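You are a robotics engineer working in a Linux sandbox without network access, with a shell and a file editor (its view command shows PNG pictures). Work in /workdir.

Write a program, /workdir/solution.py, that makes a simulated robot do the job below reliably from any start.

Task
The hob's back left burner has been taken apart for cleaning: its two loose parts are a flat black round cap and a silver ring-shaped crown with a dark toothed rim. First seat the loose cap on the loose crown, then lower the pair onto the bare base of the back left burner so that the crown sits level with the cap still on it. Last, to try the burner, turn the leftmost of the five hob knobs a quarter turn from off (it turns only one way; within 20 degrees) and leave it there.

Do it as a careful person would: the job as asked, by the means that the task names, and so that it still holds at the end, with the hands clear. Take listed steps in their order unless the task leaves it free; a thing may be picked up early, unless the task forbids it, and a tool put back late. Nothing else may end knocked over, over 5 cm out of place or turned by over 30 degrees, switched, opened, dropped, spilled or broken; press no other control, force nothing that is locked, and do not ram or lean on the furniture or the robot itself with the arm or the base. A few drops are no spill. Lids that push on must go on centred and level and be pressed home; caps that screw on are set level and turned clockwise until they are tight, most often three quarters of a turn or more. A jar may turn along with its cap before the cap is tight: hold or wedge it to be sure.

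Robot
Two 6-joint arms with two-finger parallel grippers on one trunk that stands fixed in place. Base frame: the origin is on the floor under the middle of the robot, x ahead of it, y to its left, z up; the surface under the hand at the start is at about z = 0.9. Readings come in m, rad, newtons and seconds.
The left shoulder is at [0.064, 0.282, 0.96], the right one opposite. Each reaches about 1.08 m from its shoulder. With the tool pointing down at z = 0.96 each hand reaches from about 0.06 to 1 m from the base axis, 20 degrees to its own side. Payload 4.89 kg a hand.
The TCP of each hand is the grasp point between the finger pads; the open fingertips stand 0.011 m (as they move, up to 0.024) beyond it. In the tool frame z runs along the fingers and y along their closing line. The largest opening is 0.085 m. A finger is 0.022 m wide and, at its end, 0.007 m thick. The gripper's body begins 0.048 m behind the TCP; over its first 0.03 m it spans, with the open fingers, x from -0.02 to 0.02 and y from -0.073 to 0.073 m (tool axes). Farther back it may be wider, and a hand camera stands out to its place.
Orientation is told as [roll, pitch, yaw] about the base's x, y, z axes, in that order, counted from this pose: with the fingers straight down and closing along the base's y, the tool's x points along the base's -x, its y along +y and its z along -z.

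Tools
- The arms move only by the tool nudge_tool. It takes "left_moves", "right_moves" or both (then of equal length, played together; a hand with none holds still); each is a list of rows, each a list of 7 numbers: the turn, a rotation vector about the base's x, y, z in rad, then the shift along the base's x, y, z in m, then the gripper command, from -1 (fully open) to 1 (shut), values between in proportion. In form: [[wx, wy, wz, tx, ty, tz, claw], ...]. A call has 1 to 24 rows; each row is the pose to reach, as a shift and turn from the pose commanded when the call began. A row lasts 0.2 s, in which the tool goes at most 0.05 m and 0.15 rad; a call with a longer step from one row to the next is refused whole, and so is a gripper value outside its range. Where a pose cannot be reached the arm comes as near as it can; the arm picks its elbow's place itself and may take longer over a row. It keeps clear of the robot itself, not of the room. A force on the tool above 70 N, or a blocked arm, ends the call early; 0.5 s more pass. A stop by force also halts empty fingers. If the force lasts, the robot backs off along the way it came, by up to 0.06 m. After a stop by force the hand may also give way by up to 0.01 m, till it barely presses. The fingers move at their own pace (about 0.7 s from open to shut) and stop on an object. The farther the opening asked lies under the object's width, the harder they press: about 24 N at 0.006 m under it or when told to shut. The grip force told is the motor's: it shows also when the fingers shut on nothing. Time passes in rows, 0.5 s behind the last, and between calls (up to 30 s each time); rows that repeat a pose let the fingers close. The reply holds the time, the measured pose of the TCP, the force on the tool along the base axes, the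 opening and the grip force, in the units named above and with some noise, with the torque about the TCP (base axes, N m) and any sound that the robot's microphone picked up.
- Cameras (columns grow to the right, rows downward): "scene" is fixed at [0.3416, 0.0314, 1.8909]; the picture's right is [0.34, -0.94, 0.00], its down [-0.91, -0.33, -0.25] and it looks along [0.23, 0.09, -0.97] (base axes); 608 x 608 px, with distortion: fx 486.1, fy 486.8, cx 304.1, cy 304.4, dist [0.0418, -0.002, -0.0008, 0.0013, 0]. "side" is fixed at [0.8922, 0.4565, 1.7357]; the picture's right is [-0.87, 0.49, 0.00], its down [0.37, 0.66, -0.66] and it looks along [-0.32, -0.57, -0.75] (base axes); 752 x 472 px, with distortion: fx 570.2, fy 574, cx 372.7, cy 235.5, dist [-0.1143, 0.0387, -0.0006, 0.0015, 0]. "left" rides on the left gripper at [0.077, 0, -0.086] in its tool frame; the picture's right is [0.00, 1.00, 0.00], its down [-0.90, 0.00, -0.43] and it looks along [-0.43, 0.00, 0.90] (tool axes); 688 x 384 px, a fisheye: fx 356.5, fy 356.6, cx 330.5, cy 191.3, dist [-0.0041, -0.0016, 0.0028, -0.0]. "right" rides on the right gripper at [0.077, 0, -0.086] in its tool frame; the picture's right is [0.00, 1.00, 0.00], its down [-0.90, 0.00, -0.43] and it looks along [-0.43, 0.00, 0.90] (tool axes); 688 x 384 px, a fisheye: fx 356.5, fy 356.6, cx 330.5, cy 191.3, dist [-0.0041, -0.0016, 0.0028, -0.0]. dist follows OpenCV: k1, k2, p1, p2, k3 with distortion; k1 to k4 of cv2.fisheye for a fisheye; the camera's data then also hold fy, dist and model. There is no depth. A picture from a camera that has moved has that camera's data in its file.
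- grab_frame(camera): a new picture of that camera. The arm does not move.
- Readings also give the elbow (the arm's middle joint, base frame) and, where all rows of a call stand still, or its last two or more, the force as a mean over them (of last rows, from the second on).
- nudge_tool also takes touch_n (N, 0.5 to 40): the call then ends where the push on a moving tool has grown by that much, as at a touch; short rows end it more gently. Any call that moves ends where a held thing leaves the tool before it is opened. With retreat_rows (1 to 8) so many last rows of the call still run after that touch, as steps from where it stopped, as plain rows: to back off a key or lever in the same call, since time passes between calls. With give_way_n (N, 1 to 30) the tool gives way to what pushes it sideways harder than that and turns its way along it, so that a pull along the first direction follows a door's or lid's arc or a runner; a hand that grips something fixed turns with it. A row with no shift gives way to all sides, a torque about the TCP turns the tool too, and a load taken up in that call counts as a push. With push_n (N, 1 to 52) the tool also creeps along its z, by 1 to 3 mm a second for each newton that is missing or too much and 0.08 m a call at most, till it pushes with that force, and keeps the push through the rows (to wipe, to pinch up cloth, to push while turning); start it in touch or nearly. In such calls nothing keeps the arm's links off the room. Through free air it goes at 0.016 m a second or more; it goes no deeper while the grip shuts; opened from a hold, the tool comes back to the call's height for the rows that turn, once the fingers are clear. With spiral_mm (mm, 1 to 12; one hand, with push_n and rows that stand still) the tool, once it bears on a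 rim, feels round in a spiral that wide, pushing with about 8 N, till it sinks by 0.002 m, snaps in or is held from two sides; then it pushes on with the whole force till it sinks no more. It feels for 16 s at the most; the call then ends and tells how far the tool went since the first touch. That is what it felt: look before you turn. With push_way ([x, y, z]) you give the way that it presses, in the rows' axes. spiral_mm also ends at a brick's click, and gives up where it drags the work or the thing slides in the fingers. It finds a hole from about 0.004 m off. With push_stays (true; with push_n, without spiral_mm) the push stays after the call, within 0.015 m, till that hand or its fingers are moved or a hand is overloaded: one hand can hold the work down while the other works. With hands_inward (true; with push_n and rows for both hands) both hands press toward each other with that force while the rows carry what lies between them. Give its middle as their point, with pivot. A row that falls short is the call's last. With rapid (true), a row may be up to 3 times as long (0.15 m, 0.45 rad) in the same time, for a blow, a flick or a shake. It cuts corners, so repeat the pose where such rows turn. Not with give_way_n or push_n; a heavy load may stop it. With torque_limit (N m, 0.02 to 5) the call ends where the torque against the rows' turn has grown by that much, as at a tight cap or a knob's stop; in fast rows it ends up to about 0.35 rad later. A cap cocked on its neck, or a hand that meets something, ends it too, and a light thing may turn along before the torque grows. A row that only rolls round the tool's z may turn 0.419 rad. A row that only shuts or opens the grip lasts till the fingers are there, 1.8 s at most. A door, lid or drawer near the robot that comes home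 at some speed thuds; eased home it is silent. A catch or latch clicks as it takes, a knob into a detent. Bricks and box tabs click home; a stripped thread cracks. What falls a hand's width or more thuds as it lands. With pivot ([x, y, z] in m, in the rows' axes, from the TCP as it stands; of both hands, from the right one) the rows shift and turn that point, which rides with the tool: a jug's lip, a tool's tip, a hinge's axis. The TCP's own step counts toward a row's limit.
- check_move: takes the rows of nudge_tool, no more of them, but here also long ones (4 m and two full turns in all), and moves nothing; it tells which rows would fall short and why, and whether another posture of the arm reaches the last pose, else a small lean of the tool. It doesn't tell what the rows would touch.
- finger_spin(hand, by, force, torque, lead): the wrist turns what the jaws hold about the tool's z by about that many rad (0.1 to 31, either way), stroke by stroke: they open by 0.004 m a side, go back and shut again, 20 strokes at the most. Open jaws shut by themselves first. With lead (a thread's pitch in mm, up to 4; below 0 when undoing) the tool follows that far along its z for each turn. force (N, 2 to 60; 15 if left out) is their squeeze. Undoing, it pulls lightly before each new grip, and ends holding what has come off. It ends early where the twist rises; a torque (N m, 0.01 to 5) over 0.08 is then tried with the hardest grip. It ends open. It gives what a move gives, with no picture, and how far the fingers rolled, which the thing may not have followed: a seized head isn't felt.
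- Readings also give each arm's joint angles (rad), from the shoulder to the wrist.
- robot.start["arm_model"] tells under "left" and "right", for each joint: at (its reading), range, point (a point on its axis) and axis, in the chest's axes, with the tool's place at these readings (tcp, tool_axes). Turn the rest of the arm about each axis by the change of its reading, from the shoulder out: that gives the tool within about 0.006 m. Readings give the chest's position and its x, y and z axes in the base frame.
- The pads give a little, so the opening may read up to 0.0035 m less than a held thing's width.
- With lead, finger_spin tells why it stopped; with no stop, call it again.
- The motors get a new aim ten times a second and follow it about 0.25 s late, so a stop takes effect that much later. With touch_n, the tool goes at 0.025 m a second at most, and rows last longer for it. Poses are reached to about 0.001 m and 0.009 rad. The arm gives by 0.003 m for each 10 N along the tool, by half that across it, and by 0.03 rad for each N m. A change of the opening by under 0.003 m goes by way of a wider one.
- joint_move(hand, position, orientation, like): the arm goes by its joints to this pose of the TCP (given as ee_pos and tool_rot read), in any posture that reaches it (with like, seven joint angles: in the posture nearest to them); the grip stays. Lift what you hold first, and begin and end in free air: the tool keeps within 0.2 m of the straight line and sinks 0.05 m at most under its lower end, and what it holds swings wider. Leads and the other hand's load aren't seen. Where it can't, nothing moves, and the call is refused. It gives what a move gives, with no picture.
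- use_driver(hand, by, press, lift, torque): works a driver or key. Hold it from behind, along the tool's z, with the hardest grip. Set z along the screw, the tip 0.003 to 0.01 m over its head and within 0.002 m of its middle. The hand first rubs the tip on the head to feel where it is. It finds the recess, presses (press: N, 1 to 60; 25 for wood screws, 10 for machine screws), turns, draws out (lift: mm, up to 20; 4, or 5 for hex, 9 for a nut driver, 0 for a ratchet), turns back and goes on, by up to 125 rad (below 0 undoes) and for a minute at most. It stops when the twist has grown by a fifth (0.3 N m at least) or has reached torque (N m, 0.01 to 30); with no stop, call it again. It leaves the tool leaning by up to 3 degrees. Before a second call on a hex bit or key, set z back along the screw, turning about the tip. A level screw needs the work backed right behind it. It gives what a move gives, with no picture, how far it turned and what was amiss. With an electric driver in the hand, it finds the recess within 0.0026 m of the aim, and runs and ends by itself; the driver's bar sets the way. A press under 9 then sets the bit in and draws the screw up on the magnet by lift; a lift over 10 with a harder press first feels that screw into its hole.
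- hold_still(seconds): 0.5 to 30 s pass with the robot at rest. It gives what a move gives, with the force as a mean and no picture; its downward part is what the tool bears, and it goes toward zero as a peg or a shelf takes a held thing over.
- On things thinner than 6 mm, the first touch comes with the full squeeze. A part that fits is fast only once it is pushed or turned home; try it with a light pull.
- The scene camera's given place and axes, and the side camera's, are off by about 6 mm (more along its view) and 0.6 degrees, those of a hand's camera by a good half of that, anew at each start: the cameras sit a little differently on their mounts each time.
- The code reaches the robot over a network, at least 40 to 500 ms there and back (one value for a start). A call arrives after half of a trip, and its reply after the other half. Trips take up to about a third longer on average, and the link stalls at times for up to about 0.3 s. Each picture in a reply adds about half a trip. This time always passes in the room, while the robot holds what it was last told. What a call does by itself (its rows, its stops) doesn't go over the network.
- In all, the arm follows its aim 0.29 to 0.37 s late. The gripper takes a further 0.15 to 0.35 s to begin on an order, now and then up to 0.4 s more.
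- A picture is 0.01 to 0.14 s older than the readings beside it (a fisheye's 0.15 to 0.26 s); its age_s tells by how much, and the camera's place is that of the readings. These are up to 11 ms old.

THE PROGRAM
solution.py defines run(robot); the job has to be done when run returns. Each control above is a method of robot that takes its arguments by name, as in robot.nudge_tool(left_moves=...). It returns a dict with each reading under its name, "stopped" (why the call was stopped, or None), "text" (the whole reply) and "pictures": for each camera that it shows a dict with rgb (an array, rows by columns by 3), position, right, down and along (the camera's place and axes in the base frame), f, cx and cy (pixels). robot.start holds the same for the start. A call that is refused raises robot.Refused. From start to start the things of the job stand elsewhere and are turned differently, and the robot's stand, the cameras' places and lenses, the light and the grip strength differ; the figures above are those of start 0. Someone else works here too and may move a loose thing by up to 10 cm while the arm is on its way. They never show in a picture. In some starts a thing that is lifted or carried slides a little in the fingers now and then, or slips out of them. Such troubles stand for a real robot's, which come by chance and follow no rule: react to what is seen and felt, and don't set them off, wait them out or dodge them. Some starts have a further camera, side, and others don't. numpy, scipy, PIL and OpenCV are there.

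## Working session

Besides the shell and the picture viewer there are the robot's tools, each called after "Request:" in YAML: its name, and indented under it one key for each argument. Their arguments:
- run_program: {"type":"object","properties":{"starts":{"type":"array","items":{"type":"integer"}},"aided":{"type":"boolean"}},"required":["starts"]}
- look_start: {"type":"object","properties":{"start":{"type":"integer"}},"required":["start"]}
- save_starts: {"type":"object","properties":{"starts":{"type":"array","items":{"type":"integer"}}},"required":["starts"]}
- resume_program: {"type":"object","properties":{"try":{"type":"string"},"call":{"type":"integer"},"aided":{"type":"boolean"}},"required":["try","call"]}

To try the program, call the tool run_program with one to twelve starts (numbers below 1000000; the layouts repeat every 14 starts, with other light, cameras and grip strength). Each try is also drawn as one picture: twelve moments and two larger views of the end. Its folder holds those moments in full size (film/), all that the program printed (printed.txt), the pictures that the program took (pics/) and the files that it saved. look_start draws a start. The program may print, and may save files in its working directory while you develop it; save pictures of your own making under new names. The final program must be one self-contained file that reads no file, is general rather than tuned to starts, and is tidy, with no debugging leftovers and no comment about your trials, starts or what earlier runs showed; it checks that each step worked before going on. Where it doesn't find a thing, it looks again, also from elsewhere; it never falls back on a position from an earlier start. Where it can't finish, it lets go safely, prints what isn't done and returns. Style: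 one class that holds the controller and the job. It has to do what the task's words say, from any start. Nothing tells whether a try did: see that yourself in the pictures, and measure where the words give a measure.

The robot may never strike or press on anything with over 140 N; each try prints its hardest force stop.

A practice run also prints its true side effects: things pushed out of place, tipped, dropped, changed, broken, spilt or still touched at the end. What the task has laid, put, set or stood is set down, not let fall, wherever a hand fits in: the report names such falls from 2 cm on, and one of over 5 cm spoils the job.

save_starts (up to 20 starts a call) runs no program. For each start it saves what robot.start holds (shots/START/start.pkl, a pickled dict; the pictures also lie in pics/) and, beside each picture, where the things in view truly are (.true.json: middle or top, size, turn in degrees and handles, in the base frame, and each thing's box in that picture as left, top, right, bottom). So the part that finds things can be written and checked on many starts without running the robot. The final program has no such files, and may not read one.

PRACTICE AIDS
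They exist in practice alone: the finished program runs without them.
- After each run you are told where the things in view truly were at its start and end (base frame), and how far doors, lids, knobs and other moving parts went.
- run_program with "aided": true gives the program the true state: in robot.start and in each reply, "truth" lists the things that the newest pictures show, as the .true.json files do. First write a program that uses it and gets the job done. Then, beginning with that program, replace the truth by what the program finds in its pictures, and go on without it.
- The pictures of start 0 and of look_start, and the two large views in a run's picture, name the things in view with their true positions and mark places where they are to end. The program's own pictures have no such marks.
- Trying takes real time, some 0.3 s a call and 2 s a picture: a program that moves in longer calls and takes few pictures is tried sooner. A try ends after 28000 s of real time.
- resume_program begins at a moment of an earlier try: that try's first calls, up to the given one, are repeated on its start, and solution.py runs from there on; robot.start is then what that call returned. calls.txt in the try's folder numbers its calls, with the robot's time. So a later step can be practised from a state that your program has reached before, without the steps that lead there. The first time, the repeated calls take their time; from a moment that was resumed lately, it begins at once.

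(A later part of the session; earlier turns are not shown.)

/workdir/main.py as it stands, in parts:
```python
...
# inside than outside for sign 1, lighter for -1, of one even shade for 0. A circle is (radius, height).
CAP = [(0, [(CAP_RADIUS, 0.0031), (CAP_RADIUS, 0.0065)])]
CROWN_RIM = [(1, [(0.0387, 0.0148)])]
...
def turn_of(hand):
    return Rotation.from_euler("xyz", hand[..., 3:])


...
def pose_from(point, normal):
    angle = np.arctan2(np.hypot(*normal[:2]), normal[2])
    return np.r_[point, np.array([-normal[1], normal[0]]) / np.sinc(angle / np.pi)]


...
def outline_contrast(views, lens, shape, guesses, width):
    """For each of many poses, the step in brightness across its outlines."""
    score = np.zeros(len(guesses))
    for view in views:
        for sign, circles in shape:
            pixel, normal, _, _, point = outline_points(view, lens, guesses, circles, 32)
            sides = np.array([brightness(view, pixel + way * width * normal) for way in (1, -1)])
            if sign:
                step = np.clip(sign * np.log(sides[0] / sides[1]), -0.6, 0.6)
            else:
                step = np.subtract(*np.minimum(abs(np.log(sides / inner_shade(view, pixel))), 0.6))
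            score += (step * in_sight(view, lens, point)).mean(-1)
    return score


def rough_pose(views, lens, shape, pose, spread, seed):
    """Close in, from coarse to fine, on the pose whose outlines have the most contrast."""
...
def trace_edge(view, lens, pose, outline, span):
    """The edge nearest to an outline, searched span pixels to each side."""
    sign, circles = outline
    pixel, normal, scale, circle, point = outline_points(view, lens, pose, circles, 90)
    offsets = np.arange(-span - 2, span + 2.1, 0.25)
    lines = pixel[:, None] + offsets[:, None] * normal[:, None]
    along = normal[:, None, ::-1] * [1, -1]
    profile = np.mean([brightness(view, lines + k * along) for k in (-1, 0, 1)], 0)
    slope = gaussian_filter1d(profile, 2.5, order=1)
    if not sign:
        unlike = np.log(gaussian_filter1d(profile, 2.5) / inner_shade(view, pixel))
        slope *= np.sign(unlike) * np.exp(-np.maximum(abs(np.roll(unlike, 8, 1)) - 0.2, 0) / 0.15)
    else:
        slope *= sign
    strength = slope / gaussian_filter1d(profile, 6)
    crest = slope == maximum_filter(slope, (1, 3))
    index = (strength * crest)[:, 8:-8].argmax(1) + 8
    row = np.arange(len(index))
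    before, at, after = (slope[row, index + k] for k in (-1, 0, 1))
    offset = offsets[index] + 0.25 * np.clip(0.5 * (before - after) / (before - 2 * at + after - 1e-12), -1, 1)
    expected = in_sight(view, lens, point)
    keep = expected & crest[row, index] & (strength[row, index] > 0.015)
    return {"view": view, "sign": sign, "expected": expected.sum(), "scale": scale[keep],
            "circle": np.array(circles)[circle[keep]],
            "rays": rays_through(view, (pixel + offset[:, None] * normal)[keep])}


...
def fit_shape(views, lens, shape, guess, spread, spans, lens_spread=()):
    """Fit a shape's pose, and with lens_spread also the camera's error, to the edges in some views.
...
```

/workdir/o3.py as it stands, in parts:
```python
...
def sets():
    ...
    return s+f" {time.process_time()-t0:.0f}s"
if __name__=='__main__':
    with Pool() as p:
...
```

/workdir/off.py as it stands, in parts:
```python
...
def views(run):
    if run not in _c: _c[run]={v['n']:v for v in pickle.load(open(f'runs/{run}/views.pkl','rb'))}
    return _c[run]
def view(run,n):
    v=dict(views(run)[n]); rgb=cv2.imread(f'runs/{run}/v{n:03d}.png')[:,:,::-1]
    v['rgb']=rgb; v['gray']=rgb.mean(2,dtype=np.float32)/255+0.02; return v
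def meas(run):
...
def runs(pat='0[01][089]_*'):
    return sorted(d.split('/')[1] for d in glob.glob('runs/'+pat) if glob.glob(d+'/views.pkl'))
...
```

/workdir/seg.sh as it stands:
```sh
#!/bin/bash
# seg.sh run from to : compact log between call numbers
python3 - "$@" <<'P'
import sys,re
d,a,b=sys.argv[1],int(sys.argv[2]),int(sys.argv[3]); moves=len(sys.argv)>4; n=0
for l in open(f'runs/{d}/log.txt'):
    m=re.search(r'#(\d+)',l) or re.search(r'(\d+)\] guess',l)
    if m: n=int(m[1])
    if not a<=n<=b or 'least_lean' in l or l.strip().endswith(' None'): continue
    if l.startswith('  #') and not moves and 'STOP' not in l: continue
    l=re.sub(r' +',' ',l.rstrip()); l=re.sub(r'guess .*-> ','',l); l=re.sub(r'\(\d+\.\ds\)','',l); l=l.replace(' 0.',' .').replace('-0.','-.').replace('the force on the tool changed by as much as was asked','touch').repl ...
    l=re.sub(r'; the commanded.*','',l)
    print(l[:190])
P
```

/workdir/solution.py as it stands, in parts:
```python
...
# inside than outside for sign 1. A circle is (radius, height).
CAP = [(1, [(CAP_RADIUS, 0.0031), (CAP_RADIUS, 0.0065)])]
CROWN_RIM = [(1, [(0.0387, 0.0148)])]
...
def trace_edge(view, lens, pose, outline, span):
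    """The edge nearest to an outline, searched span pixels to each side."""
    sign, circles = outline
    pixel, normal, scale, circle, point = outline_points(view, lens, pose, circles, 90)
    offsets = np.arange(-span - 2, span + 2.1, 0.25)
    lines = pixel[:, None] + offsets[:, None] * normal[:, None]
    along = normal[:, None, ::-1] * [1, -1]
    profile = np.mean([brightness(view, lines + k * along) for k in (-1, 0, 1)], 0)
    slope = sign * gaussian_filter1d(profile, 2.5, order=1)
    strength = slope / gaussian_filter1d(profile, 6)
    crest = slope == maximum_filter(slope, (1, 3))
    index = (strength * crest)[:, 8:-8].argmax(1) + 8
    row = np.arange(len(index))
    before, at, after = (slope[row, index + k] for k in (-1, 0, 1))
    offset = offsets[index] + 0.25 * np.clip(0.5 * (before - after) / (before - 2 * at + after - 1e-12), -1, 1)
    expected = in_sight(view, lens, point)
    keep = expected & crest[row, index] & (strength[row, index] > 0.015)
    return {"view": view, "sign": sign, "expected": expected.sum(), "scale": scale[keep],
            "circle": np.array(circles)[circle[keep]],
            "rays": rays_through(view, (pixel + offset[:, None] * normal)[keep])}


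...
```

View /workdir/my/o4.png

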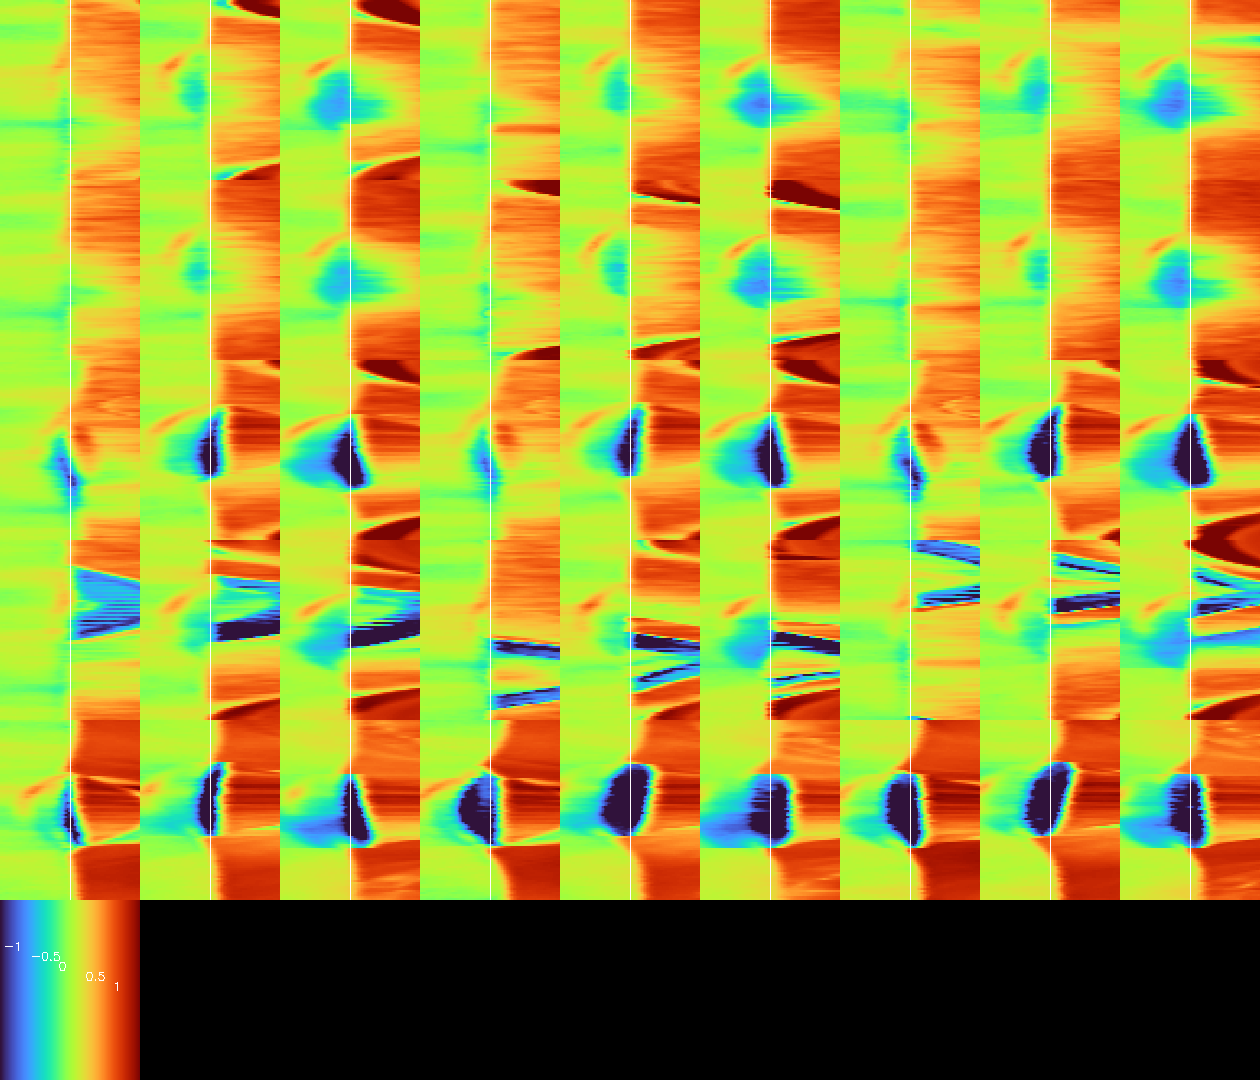

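```bash
cd /workdir && python3 - <<'E'
s=open('main.py').read()
old=s[s.index('    slope = gaussian_filter1d(profile, 2.5, order=1)'):s.index('    crest = slope ==')]
new='''    slope = sign * gaussian_filter1d(profile, 2.5, order=1)
    strength = slope / gaussian_filter1d(profile, 6)
'''
s=s.replace(old,new)
s=s.replace('CAP = [(0, [','CAP = [(1, [').replace('            if sign:\n','            if shape is not CAP:\n')
open('main.py','w').write(s)
E
cat > o5.py <<'E'
from off import *
from o3 import sets
import sys,time
from multiprocessing import Pool
def desc(pose,t,w): return f"z{(pose[2]-w)*1e3:5.1f} t{np.degrees(np.hypot(*pose[3:])):4.1f} d{(pose[0]-t['centre'][0])*1e3:5.1f}{(pose[1]-t['centre'][1])*1e3:5.1f}"
def job(a):
    m,t=a; vs=[view(m['run'],n) for n in m['ns']]; lens=vs[0]['lens']; w=vs[0]['worktop']
    s=f"{m['run'][:3]}_{m['run'][9:]:3} {m['ns'][0]:4} true z{(t['centre'][2]-.904)*1e3:3.0f} t{t['tilt']:2}"
    for seed in (None,0,1):
        if seed is None: pose,_,share=M.fit_shape(vs,lens,M.CAP,m['guess'],M.FREE,(8,4,2.5))
        else:
            r=M.rough_pose(vs,lens,M.CAP,m['guess'],M.FREE,seed); pose,_,share=M.fit_shape(vs,lens,M.CAP,r,M.FREE,(5,2.5))
        c=M.outline_contrast(vs,lens,M.CAP,pose[None],3)[0]/3
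        s+=f" | {share:.2f} c{c:.2f} "+desc(pose,t,w)
    return s
if __name__=='__main__':
    S=[(m,t) for m,t in sets() if t and (0.918<t['centre'][2]<0.93 or m['run'][-1] in '79')]
    with Pool() as p:
        for s in sorted(p.map(job,S),key=lambda s:s[s.find('true z'):][:13]): print(s)
E
OMP_NUM_THREADS=1 timeout 550 python3 o5.py
```

```text
009_9     39 true z  0 t 0 | 0.88 c0.20 z  0.3 t 0.2 d -0.3 -0.6 | 0.67 c0.20 z -0.0 t 0.9 d -0.3 -0.7 | 0.69 c0.20 z  0.0 t 0.8 d -0.3 -0.7
009_9     56 true z  0 t 0 | 0.08 c0.01 z 32.3 t 1.6 d -1.2  2.3 | 0.60 c0.23 z -1.2 t 3.0 d -0.2 -0.6 | 0.50 c0.25 z -1.4 t 3.4 d -0.2 -0.6
010_27    39 true z  0 t 0 | 0.81 c0.28 z  0.1 t 0.2 d  0.3 -0.6 | 0.76 c0.28 z  0.1 t 0.2 d  0.3 -0.6 | 0.70 c0.27 z -0.0 t 0.6 d  0.2 -0.7
010_7     39 true z  0 t 0 | 0.70 c0.21 z  0.4 t 0.1 d -0.2  0.8 | 0.50 c0.28 z -0.9 t 3.7 d  0.1  0.5 | 0.51 c0.28 z -0.9 t 3.7 d  0.2  0.5
011_7     39 true z  0 t 0 | 0.78 c0.20 z  0.3 t 0.2 d -0.1  0.8 | 0.52 c0.26 z -1.0 t 3.4 d  0.2  0.5 | 0.53 c0.26 z -1.0 t 3.4 d  0.2  0.4
009_9     77 true z 13 t 0 | 0.01 c0.01 z 30.7 t 8.9 d -1.2 -1.2 | 0.58 c0.23 z 13.4 t 1.4 d -1.7 -0.2 | 0.58 c0.23 z 13.4 t 1.4 d -1.7 -0.3
010_27    62 true z 13 t 0 | 0.68 c0.34 z 12.9 t 2.1 d  0.0 -0.2 | 0.70 c0.34 z 12.9 t 2.1 d  0.0 -0.2 | 0.70 c0.34 z 12.9 t 2.1 d  0.0 -0.2
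010_7     62 true z 13 t 0 | 0.56 c0.24 z 13.3 t 2.5 d -1.2  0.3 | 0.57 c0.27 z 13.2 t 2.5 d -0.9  0.6 | 0.54 c0.26 z 13.2 t 2.5 d -1.1  0.5
011_8     65 true z 15 t 3 | 0.34 c0.26 z 16.8 t 7.5 d -0.6 -1.5 | 0.54 c0.34 z 14.8 t 4.7 d -0.1 -0.4 | 0.54 c0.34 z 14.8 t 4.7 d -0.1 -0.4
011_6     82 true z 15 t 4 | 0.53 c0.27 z 17.8 t 3.5 d -0.7 -0.3 | 0.57 c0.31 z 15.8 t 3.9 d -0.7 -0.3 | 0.52 c0.29 z 15.9 t 4.5 d -1.3  0.2
011_4     64 true z 16 t 0 | 0.49 c0.25 z 16.2 t 0.5 d -0.2  0.6 | 0.49 c0.25 z 16.3 t 0.2 d -0.2  0.8 | 0.49 c0.25 z 16.3 t 0.2 d -0.2  0.8
011_4     74 true z 16 t 0 | 0.07 c0.05 z 32.0 t 8.8 d-10.6  5.1 | 0.51 c0.26 z 16.4 t 0.3 d -0.5  0.7 | 0.51 c0.26 z 16.4 t 0.3 d -0.4  0.7
011_4     84 true z 16 t 0 | 0.09 c0.10 z 27.6 t 1.0 d -8.7  0.8 | 0.52 c0.25 z 16.5 t 0.2 d -0.5  0.8 | 0.52 c0.25 z 16.6 t 0.2 d -0.5  0.8
011_6    107 true z 16 t 0 | 0.47 c0.26 z 19.0 t 3.3 d -1.3 -1.3 | 0.41 c0.28 z 17.4 t 3.8 d -0.7 -0.8 | 0.40 c0.28 z 17.4 t 3.7 d -0.8 -0.9
011_6    117 true z 16 t 0 | 0.03 c0.03 z 29.9 t 7.4 d -2.2-15.6 | 0.68 c0.24 z 16.4 t 0.5 d -1.1 -0.2 | 0.68 c0.24 z 16.4 t 0.5 d -1.1 -0.2
011_6    127 true z 16 t 0 | 0.04 c0.06 z 29.7 t 2.3 d -4.7 -3.9 | 0.48 c0.28 z 18.3 t 3.3 d -0.7 -1.1 | 0.47 c0.27 z 18.3 t 3.3 d -0.9 -1.1
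011_6    142 true z 16 t 0 | 0.64 c0.26 z 16.5 t 0.3 d -1.0 -0.5 | 0.64 c0.26 z 16.5 t 0.3 d -1.0 -0.5 | 0.49 c0.24 z 18.6 t 3.5 d -0.8 -1.6
011_6    157 true z 16 t 0 | 0.64 c0.25 z 16.5 t 0.2 d -0.7 -0.0 | 0.64 c0.25 z 16.5 t 0.2 d -0.7 -0.0 | 0.49 c0.23 z 19.0 t 3.5 d -0.9 -1.3
011_7     64 true z 16 t 0 | 0.54 c0.29 z 16.5 t 0.3 d -0.2  0.4 | 0.56 c0.30 z 16.5 t 0.3 d -0.2  0.4 | 0.56 c0.30 z 16.5 t 0.3 d -0.2  0.4
011_8    107 true z 16 t 0 | 0.53 c0.23 z 16.3 t 0.0 d  1.4 -0.1 | 0.54 c0.23 z 16.4 t 0.1 d  1.3  0.0 | 0.54 c0.23 z 16.4 t 0.0 d  1.3  0.0
011_7     87 true z 16 t 4 | 0.52 c0.35 z 15.7 t 5.9 d -0.2  0.6 | 0.52 c0.35 z 15.7 t 5.8 d -0.2  0.6 | 0.52 c0.35 z 15.7 t 5.9 d -0.2  0.6
011_7    102 true z 16 t 4 | 0.16 c0.22 z 15.5 t 7.5 d -2.7  0.3 | 0.42 c0.36 z 15.3 t 5.7 d -0.1  0.3 | 0.43 c0.36 z 15.2 t 5.9 d -0.1  0.3
011_7    112 true z 16 t 4 | 0.11 c0.07 z 25.3 t10.8 d -8.9 -1.3 | 0.46 c0.34 z 15.8 t 5.8 d -0.6  0.2 | 0.46 c0.34 z 15.8 t 5.6 d -0.6  0.2
011_7    122 true z 16 t 4 | 0.14 c0.06 z 25.4 t 5.1 d -8.2 -4.4 | 0.47 c0.34 z 15.5 t 5.9 d -0.4  0.2 | 0.47 c0.34 z 15.5 t 5.9 d -0.4  0.2
011_8    130 true z 16 t 4 | 0.57 c0.35 z 16.0 t 4.4 d  0.8 -0.7 | 0.57 c0.35 z 16.0 t 4.4 d  0.8 -0.7 | 0.57 c0.35 z 16.0 t 4.4 d  0.8 -0.7
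011_8    145 true z 16 t 4 | 0.54 c0.35 z 16.2 t 4.2 d  0.7  0.1 | 0.54 c0.35 z 16.2 t 4.3 d  0.7  0.2 | 0.54 c0.35 z 16.2 t 4.3 d  0.8  0.2
011_8    172 true z 16 t 4 | 0.27 c0.05 z 21.5 t 1.0 d  2.7  0.6 | 0.47 c0.32 z 15.0 t 2.2 d  0.8 -0.2 | 0.47 c0.32 z 15.6 t 3.3 d  0.5  0.1
011_8    182 true z 16 t 4 | 0.23 c0.10 z 22.1 t 4.1 d  0.6 -1.7 | 0.37 c0.30 z 15.1 t 2.7 d  1.2  0.1 | 0.38 c0.30 z 15.1 t 2.7 d  1.2  0.2
011_8    193 true z 16 t 4 | 0.11 c0.08 z 25.2 t 6.8 d -0.8 -5.5 | 0.46 c0.32 z 15.4 t 2.8 d  1.0 -0.0 | 0.47 c0.32 z 15.4 t 2.8 d  1.0 -0.0
009_9    100 true z 31 t 0 | 0.76 c0.27 z 30.9 t 2.5 d -3.2  0.4 | 0.61 c0.33 z 30.8 t 1.3 d -1.5  0.1 | 0.61 c0.33 z 30.8 t 1.4 d -1.5  0.1
010_27    85 true z 31 t 0 | 0.82 c0.33 z 30.5 t 1.7 d -0.2 -0.7 | 0.74 c0.34 z 30.5 t 1.6 d  0.0 -0.4 | 0.72 c0.33 z 30.5 t 1.6 d  0.0 -0.4
010_7     85 true z 31 t 0 | 0.81 c0.28 z 30.9 t 2.0 d -2.5  1.5 | 0.58 c0.27 z 30.7 t 1.1 d -0.9  1.4 | 0.74 c0.28 z 30.9 t 1.9 d -2.2  1.9
```

```bash
cd /workdir && diff <(cat my/main_v1.py) main.py | head -60; for r in runs/009_* runs/010_*; do python3 - $r <<'P'
import sys,re,numpy as np
prev=None;out=[]
for l in open(sys.argv[1]+'/log.txt'):
    m=re.match(r'< (pick_up|check_grip) True \[(.*)\]',l)
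    if m:
        g=np.array(m[2].split(),float)
        if m[1]=='check_grip': d=g-prev; out.append(f"{np.linalg.norm(d[:3])*1e3:.1f}mm/{np.degrees(np.linalg.norm(d[3:])):.1f}d")
        prev=g
print(sys.argv[1],*out)
P
done
```

```text
30c30
< # inside than outside for sign 1. A circle is (radius, height).
---
> # inside than outside for sign 1, lighter for -1, of one even shade for 0. A circle is (radius, height).
241a242,246
> def inner_shade(view, outline):
>     """The usual brightness halfway between an outline and its middle."""
>     return np.median(brightness(view, (outline + outline.mean(-2, keepdims=True)) / 2), -1, keepdims=True)
> 
> 
248,249c253,258
<             step = np.log(brightness(view, pixel + width * normal) / brightness(view, pixel - width * normal))
<             score += (np.clip(sign * step, -0.6, 0.6) * in_sight(view, lens, point)).mean(-1)
---
>             sides = np.array([brightness(view, pixel + way * width * normal) for way in (1, -1)])
>             if shape is not CAP:
>                 step = np.clip(sign * np.log(sides[0] / sides[1]), -0.6, 0.6)
>             else:
>                 step = np.subtract(*np.minimum(abs(np.log(sides / inner_shade(view, pixel))), 0.6))
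>             score += (step * in_sight(view, lens, point)).mean(-1)
runs/009_start1 0.5mm/0.5d 0.4mm/0.0d
runs/009_start11 0.7mm/0.1d 0.3mm/0.1d
runs/009_start2 0.2mm/0.7d 0.2mm/0.0d
runs/009_start3 0.2mm/0.1d 0.2mm/0.1d
runs/009_start5 0.5mm/0.4d 0.6mm/0.1d
runs/009_start9 0.4mm/0.5d 0.4mm/0.1d
runs/010_start12 0.2mm/0.2d 1.2mm/0.8d
runs/010_start24 0.4mm/0.3d 0.6mm/0.1d
runs/010_start27 0.4mm/0.3d 0.4mm/0.1d
runs/010_start4 0.5mm/0.3d 0.5mm/0.1d
runs/010_start6 0.3mm/0.3d 0.3mm/0.0d
runs/010_start7 0.9mm/0.5d 0.5mm/0.1d
runs/010_start8 0.5mm/0.2d 0.7mm/0.0d
```

```bash
cd /workdir && ./seg.sh 011_start8 64 232 | grep -v "PEAKS\|^> \|touch" | cut -c1-150 | head -70
```

```text
 MEAS CAP v[65, 67, 69] .4509 .1527 .9145 t(3.1 -6.0) share .52  cap .451 .153 .9150 tilt 3 yaw -61.0 | crown .450 .150 .8998 tilt 0 yaw -90.0
 MEAS PAIR v[65, 67, 69] .4521 .1525 .9013 t(3.7 -2.9) share .43  cap .451 .153 .9150 tilt 3 yaw -61.0 | crown .450 .150 .8998 tilt 0 yaw -90.0
< find_cap ('CAP', array([ .4509, .1527, .9145, .054 , -.1054]))
 MEAS CAP v[75] .4501 .1514 .9145 t(3.1 -6.0) share .66  cap .451 .152 .9150 tilt 3 yaw -61.0 | crown .450 .150 .8998 tilt 0 yaw -90.0
 MEAS CAP v[75] .4476 .1509 .9173 t(4.4 -2.5) share .88  cap .451 .152 .9150 tilt 3 yaw -61.0 | crown .450 .150 .8998 tilt 0 yaw -90.0
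< pick_up True [-.0003 -.0009 -.0169 -.0021 -.0016 1. ]
 MEAS CAP v[82, 84, 86] .4303 .2315 .9005 t(-.2 -.0) share .84  cap .430 .232 .9000 tilt 0 yaw -60.0 | crown .450 .150 .8998 tilt 0 yaw -90.0
< find_cap ('CAP', array([ .4303, .2315, .9005, -.004 , -.0007]))
 MEAS CAP v[92] .4306 .2316 .9005 t(-.2 -.0) share .73  cap .430 .232 .9000 tilt 0 yaw -60.0 | crown .450 .150 .8998 tilt 0 yaw -90.0
 MEAS CAP v[92] .4304 .2319 .9010 t(0.2 .4) share .72  cap .430 .232 .9000 tilt 0 yaw -60.0 | crown .450 .150 .8998 tilt 0 yaw -90.0
< pick_up True [-.0004 .0001 -.0165 .001 .0008 1. ]
 MEAS CAP v[95] .4291 .2372 .9334 t(0.3 .2) share .96  cap .428 .237 .9330 tilt 0 yaw -24.0 | crown .450 .150 .8998 tilt 0 yaw -90.0
< check_grip True [-.0003 -.0001 -.0168 -.0033 -.0046 1. ]
 MEAS CROWN_RIM v[97] .4507 .1500 .9003 t(0.0 -.0) share 1.00  cap .469 .149 .9330 tilt 0 yaw -24.0 | crown .450 .150 .8998 tilt 0 yaw -90.0
< lower_into False .4395 .1337 .9329 t(0.1 .0)
 FORCE cap offset [-11.4638 -16.3885] sank False
 MEAS CAP v[107, 109, 111] .4394 .1340 .9166 t(-.0 -.0) share .53  cap .438 .134 .9160 tilt 0 yaw -24.0 | crown .450 .150 .8998 tilt 0 yaw -90.0
 MEAS PAIR v[107, 109, 111] .4399 .1347 .9041 t(0.2 1.8) share .53  cap .438 .134 .9160 tilt 0 yaw -24.0 | crown .450 .150 .8998 tilt 0 yaw -90.0
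< find_cap ('CAP', array([ .4394, .134 , .9166, -.0006, -.0003]))
 MEAS CAP v[117] .4402 .1340 .9166 t(-.0 -.0) share .47  cap .439 .133 .9160 tilt 0 yaw -24.0 | crown .450 .150 .8998 tilt 0 yaw -90.0
 MEAS CAP v[117] .4401 .1342 .9207 t(5.9 -2.5) share .81  cap .439 .133 .9160 tilt 0 yaw -24.0 | crown .450 .150 .8998 tilt 0 yaw -90.0
< pick_up True [ .0005 -.0003 -.0162 -.0017 .0006 1. ]
 MEAS CAP v[120] .4007 .0753 .9332 t(0.1 -.4) share .84  cap .399 .075 .9330 tilt 0 yaw -78.0 | crown .450 .150 .8998 tilt 0 yaw -90.0
< check_grip True [ .0012 -.0006 -.0209 .0995 .0274 1.0065]
 MEAS CROWN_RIM v[122] .4508 .1499 .9003 t(0.0 -.0) share 1.00  cap .468 .150 .9370 tilt 6 yaw -78.0 | crown .450 .150 .8998 tilt 0 yaw -90.0
< lower_into True .4609 .1484 .9131 t(0.1 .0)
 FORCE cap offset [ 9.9142 -1.3068] sank True
 MEAS CAP v[130, 132, 134] .4598 .1483 .9162 t(-.8 -4.3) share .57  cap .459 .149 .9160 tilt 4 yaw -78.0 | crown .450 .150 .8998 tilt 0 yaw -90.0
 MEAS PAIR v[130, 132, 134] .4608 .1481 .9028 t(-1.1 -5.2) share .54  cap .459 .149 .9160 tilt 4 yaw -78.0 | crown .450 .150 .8998 tilt 0 yaw -90.0
< find_cap ('CAP', array([ .4598, .1483, .9162, -.0144, -.0757]))
 MEAS CAP v[140] .4489 .1498 .9162 t(-.8 -4.3) share .48  cap .459 .148 .9160 tilt 4 yaw -78.0 | crown .450 .150 .8998 tilt 0 yaw -90.0
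 MEAS CAP v[140] .4511 .1486 .9169 t(-1.6 -20.3) share .67  cap .459 .148 .9160 tilt 4 yaw -78.0 | crown .450 .150 .8998 tilt 0 yaw -90.0
< pick_up False
 MEAS CAP v[145, 147, 149] .4597 .1481 .9165 t(-.9 -4.1) share .54  cap .459 .148 .9160 tilt 4 yaw -78.0 | crown .450 .150 .8998 tilt 0 yaw -90.0
 MEAS PAIR v[145, 147, 149] .4607 .1479 .9028 t(-1.0 -6.0) share .59  cap .459 .148 .9160 tilt 4 yaw -78.0 | crown .450 .150 .8998 tilt 0 yaw -90.0
< find_cap ('CAP', array([ .4597, .1481, .9165, -.015 , -.0724]))
 MEAS CAP v[155] .4596 .1474 .9165 t(-.9 -4.1) share .47  cap .459 .148 .9160 tilt 4 yaw -79.0 | crown .450 .150 .8998 tilt 0 yaw -90.0
 MEAS CAP v[155] .4510 .1487 .9168 t(-3.3 -19.5) share .72  cap .459 .148 .9160 tilt 4 yaw -79.0 | crown .450 .150 .8998 tilt 0 yaw -90.0
< pick_up True [-.0002 -.0001 -.0165 -.0014 -.006 1. ]
 MEAS CAP v[159] .5377 .1260 .9332 t(-.5 -.1) share .93  cap .537 .126 .9330 tilt 0 yaw -79.0 | crown .450 .150 .8998 tilt 0 yaw -90.0
< check_grip True [ .0085 -.0011 -.0176 .2656 -.0437 1.0369]
 MEAS CROWN_RIM v[162] .4506 .1497 .9003 t(0.0 -.0) share .96  cap .461 .151 .9310 tilt 16 yaw -82.0 | crown .450 .150 .8998 tilt 0 yaw -90.0
< lower_into False .4528 .1497 .9330 t(-.1 -1.1)
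 FORCE cap offset [2.1999 .0198] sank False
 MEAS CAP v[172, 174, 176] .4438 .1508 .9153 t(1.0 1.9) share .44  cap .443 .151 .9160 tilt 4 yaw -82.0 | crown .450 .150 .8998 tilt 0 yaw -90.0
 MEAS PAIR v[172, 174, 176] .4457 .1504 .9013 t(0.7 4.4) share .43  cap .443 .151 .9160 tilt 4 yaw -82.0 | crown .450 .150 .8998 tilt 0 yaw -90.0
 MEAS CAP v[182, 184, 186] .4447 .1507 .9148 t(1.0 .8) share .44  cap .443 .151 .9160 tilt 4 yaw -82.0 | crown .450 .150 .8998 tilt 0 yaw -90.0
 MEAS PAIR v[182, 184, 186] .4481 .1500 .9009 t(0.3 1.8) share .52  cap .443 .151 .9160 tilt 4 yaw -82.0 | crown .450 .150 .8998 tilt 0 yaw -90.0
 MEAS CAP v[193, 195, 197] .4447 .1506 .9149 t(1.4 .8) share .46  cap .443 .151 .9160 tilt 4 yaw -82.0 | crown .450 .150 .8998 tilt 0 yaw -90.0
 MEAS PAIR v[193, 195, 197] .4471 .1507 .9012 t(1.6 2.7) share .53  cap .443 .151 .9160 tilt 4 yaw -82.0 | crown .450 .150 .8998 tilt 0 yaw -90.0
 MEAS CAP v[203, 205, 207] .4445 .1506 .9148 t(1.0 1.0) share .43  cap .443 .151 .9160 tilt 4 yaw -82.0 | crown .450 .150 .8998 tilt 0 yaw -90.0
 MEAS PAIR v[203, 205, 207] .4478 .1501 .9007 t(0.8 2.3) share .59  cap .443 .151 .9160 tilt 4 yaw -82.0 | crown .450 .150 .8998 tilt 0 yaw -90.0
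 MEAS CAP v[214, 216, 218] .4453 .1506 .9145 t(1.8 .6) share .46  cap .443 .151 .9160 tilt 4 yaw -82.0 | crown .450 .150 .8998 tilt 0 yaw -90.0
 MEAS PAIR v[214, 216, 218] .4459 .1509 .9017 t(1.8 3.9) share .49  cap .443 .151 .9160 tilt 4 yaw -82.0 | crown .450 .150 .8998 tilt 0 yaw -90.0
```

```bash
cd /workdir && cat > o6.py <<'E'
from off import *
for run in runs('0[01][09]_*'):
    L=open(f'runs/{run}/log.txt').read().split('\n'); ms=iter(meas(run)); hist=[]; out=[]
    for l in L:
        if l.startswith('   MEAS'): hist.append(next(ms))
        m=re.match(r'< (pick_up|check_grip) True \[(.*)\]',l)
        if m:
            if m[1]=='pick_up': g=np.array(m[2].split(),float).reshape(2,3); first=hist[-1]['pose']-hist[-2]['pose']
            else:
                h=views(run)[hist[-1]['ns'][0]]['hand']; o,n=M.turn_of(h).apply(g); d=hist[-1]['pose']-M.pose_from(h[:3]+o,n)
                f=lambda d:' '.join(f'{x:4.1f}' for x in np.r_[d[:3]*1e3,np.degrees(d[3:])])
                out.append(f"{hist[-1]['kind']} first {f(first)} check {f(d)}")
    print(run[4:].ljust(8),' | '.join(out))
E
python3 o6.py
```

```text
start1   CAP first -0.1 -0.1  0.3 -0.1  0.8 check -0.3  0.0 -0.2  0.7  0.3 | PAIR first  0.2  0.1  0.1  0.1 -0.4 check  0.0 -0.0  0.5  0.1 -0.4
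start11  CAP first  0.1  0.1 -0.1 -0.5 -0.2 check -0.4 -0.2 -0.3 -0.4 -0.1 | PAIR first  0.6 -0.1 -0.1  0.0 -0.5 check  0.3  0.1  0.1 -0.0 -0.5
start2   CAP first  0.5 -0.1 -0.8  0.0 -1.1 check  0.4 -0.2 -0.6  0.5 -0.5 | PAIR first -0.6 -0.2  0.5 -0.2 -0.2 check -0.8 -0.1  0.6 -0.2 -0.2
start3   CAP first  0.4  0.0 -0.6  0.0 -0.4 check  0.2 -0.0 -0.7 -0.0 -0.3 | PAIR first -0.3  0.1  0.1  0.1  0.2 check -0.3  0.2  0.2  0.1  0.2
start5   CAP first  0.1 -0.1 -0.1  0.1  0.1 check  0.0 -0.4 -0.4  0.5 -0.1 | PAIR first -0.5  0.2  0.3  0.3 -0.1 check -0.7  0.2 -0.3  0.5 -0.1
start9   CAP first  0.7  0.0 -1.0 -0.3 -0.7 check  0.7 -0.6 -1.0 -0.0 -0.2 | PAIR first  0.3  0.1 -0.1  0.1  0.0 check  0.3  0.1  0.3  0.1  0.0
start12  CAP first  0.0  0.1  0.0 -0.5  0.1 check  0.1 -0.1 -0.1 -0.3  0.1 | PAIR first  0.5 -0.1 -0.3  0.0 -0.1 check  0.3 -0.4 -1.4 -0.9 -0.3
start24  CAP first -0.2  0.2  0.1 -0.5 -0.1 check -0.5 -0.0  0.2 -0.3  0.0 | PAIR first -0.2 -0.1  0.4 -0.1 -0.4 check -0.5  0.4  0.7 -0.0 -0.3
start27  CAP first -0.2  0.2  0.1 -0.6 -0.1 check  0.1 -0.0  0.2 -0.9 -0.4 | PAIR first -0.8  0.0  0.8 -0.1 -0.2 check -0.7 -0.1  0.4  0.0 -0.2
start4   CAP first  0.0  0.0  0.0 -0.2  0.2 check -0.1  0.1  0.4  0.0  0.4 | PAIR first -1.0 -0.2  0.6 -0.3  0.1 check -0.7 -0.1  0.3 -0.3  0.0
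start6   CAP first  0.1  0.0 -0.3 -0.4 -0.3 check  0.4  0.1 -0.1 -0.2 -0.1 | PAIR first  0.5  0.0  0.1  0.0 -0.6 check  0.4 -0.3  0.2 -0.0 -0.6
start7   CAP first  0.3 -0.1 -0.5  0.2 -0.3 check  0.3 -0.6 -1.2  0.6 -0.5 | PAIR first -0.5 -0.2  0.3 -0.4 -0.1 check -0.3 -0.2  0.7 -0.3 -0.1
start8   CAP first  0.1  0.0 -0.1 -0.7 -0.1 check  0.2  0.1  0.4 -0.6  0.1 | PAIR first  0.2 -0.1  0.1 -0.1 -0.3 check  0.5 -0.5 -0.4 -0.1 -0.2
```

```bash
cd /workdir && ./seg.sh 010_start12 68 86 m | sed 's/goal.*err/err/' | cut -c1-170; python3 - <<'E'
import glob,re
for r in sorted(glob.glob('runs/0[01][09]_*')):
    L=open(r+'/log.txt').read(); i=L.rfind('> seat_pair'); j=L.find('> release',i)
    print(r[5:],' '.join(x[3:] for x in re.findall(r' op (0\.07\d*)',L[i:j])))
E
```

```text
 #68 t116.3 err [-. -.2 -1.1] op .0853 gf .0 F [-.8, -1.3, -.1]
 TEXT ["left joints allow a turn about the tool's z of: [3.316, -2.618]"]
 #69 t118.8 err [0.5 .2 .4] op .0853 gf .0 F [0.1, 1.1, .2]
 TEXT ["left joints allow a turn about the tool's z of: [3.316, -2.618]"]
 #70 t121.1 err [0.3 .2 .7] op .0786 gf 39.7 F [-.1, .0, 1.0]
 MEAS PAIR v[71] .4500 .1504 .9006 t(0.2 -.3) share .96  cap .450 .151 .9130 tilt 0 yaw -120.0 | crown .450 .150 .8998 tilt 0 yaw -90.0
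 MEAS PAIR v[71] .4505 .1503 .9003 t(0.2 -.4) share .96  cap .450 .151 .9130 tilt 0 yaw -120.0 | crown .450 .150 .8998 tilt 0 yaw -90.0
 TEXT ["left joints allow a turn about the tool's z of: [3.316, -2.618]"]
 #72 t123.6 err [-.1 .3 .7] op .0779 gf 39.5 F [0.6, .2, -2.2]
< pick_up True [-.0077 .0003 -.0195 .4763 -.0006 .8793]
 TEXT ["left joints allow a turn about the tool's z of: [3.316, -2.793]"]
 #73 t125.5 err [ 1. .7 -.2] op .0779 gf 39.9 F [0.2, -.1, -2.4]
 TEXT ["left joints allow a turn about the tool's z of: [3.142, -2.793]"]
 #74 t129.0 err [-.9 .9 -.7] op .0779 gf 40.3 F [0.2, .5, -2.3]
 TEXT ["left joints allow a turn about the tool's z of: [3.316, -2.793]"]
 #75 t131.3 err [ .4 -.1 -1.6] op .0779 gf 40.2 F [-.9, .2, -2.0]
 TEXT ["left joints allow a turn about the tool's z of: [3.142, -2.793]"]
 #76 t133.4 err [0.7 .2 1.6] op .0779 gf 39.9 F [0.5, -.1, -2.3]
> check_grip #76
 MEAS PAIR v[77] .9058 .0757 .9334 t(-1.0 -.3) share .98  cap .905 .076 .9460 tilt 1 yaw -119.0 | crown .905 .076 .9328 tilt 1 yaw -84.0
< check_grip True [-.0085 -. -.0204 .4737 .0138 .8805]
 TEXT ["left joints allow a turn about the tool's z of: [3.142, -2.793]"]
 #78 t135.2 err [0.4 .4 1.8] op .0779 gf 39.6 F [0.3, -.5, -1.0]
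> lower_into #78
 TEXT ["left joints allow a turn about the tool's z of: [3.142, -2.793]"]
 #79 t136.5 err [-.1 .2 .1] op .0779 gf 39.2 F [0.3, .1, -1.7]
 TEXT ["left joints allow a turn about the tool's z of: [3.142, -2.793]"]
 #80 t140.5 err [-.4 .2 5.1] op .0779 gf 40.1 F [0.2, -1.2, .3] STOP stopped in row 16: touch
< lower_into True .9043 .0761 .9182 t(0.2 .3)
> release #80
 TEXT ["left joints allow a turn about the tool's z of: [3.142, -2.793]"]
 #81 t142.7 err [-.4 .1 -. ] op .0852 gf .1 F [0.4, .4, -.6]
 TEXT ["left joints allow a turn about the tool's z of: [3.142, -2.793]"]
 #82 t144.7 err [ .6 -.3 -.3] op .0852 gf .0 F [-.1, .0, -.5]
> find_cap #82
 TEXT ["left joints allow a turn about the tool's z of: [3.142, -2.793]"]
 #85 t147.4 err [ .5 -.2 -.4] op .0852 gf .1 F [-.6, -.3, .3]
 TEXT ["left joints allow a turn about the tool's z of: [2.793, -3.142]"]
009_start1 787 787 787 787 787 787 787 787 787
009_start11 786 786 786 786 786 786 786 786 786
009_start2 789 789 789 789 789 789 789 789 789
009_start3 788 788 788 788 788 788 788 788 788
009_start5 789 789 789 789 789 789 789 789 789
009_start9 786 786 786 786 786 786 786 786 786
010_start12 786 779 779 779 779 779 779 779 779
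010_start24 786 786 786 786 786 786 786 786 786
010_start27 788 788 788 788 788 788 788 788 788
010_start4 786 786 786 786 786 786 786 786 786
010_start6 785 785 785 785 785 785 785 785 785
010_start7 789 789 789 789 789 789 789 789 789
010_start8 786 786 786 786 786 786 786 786 786
```

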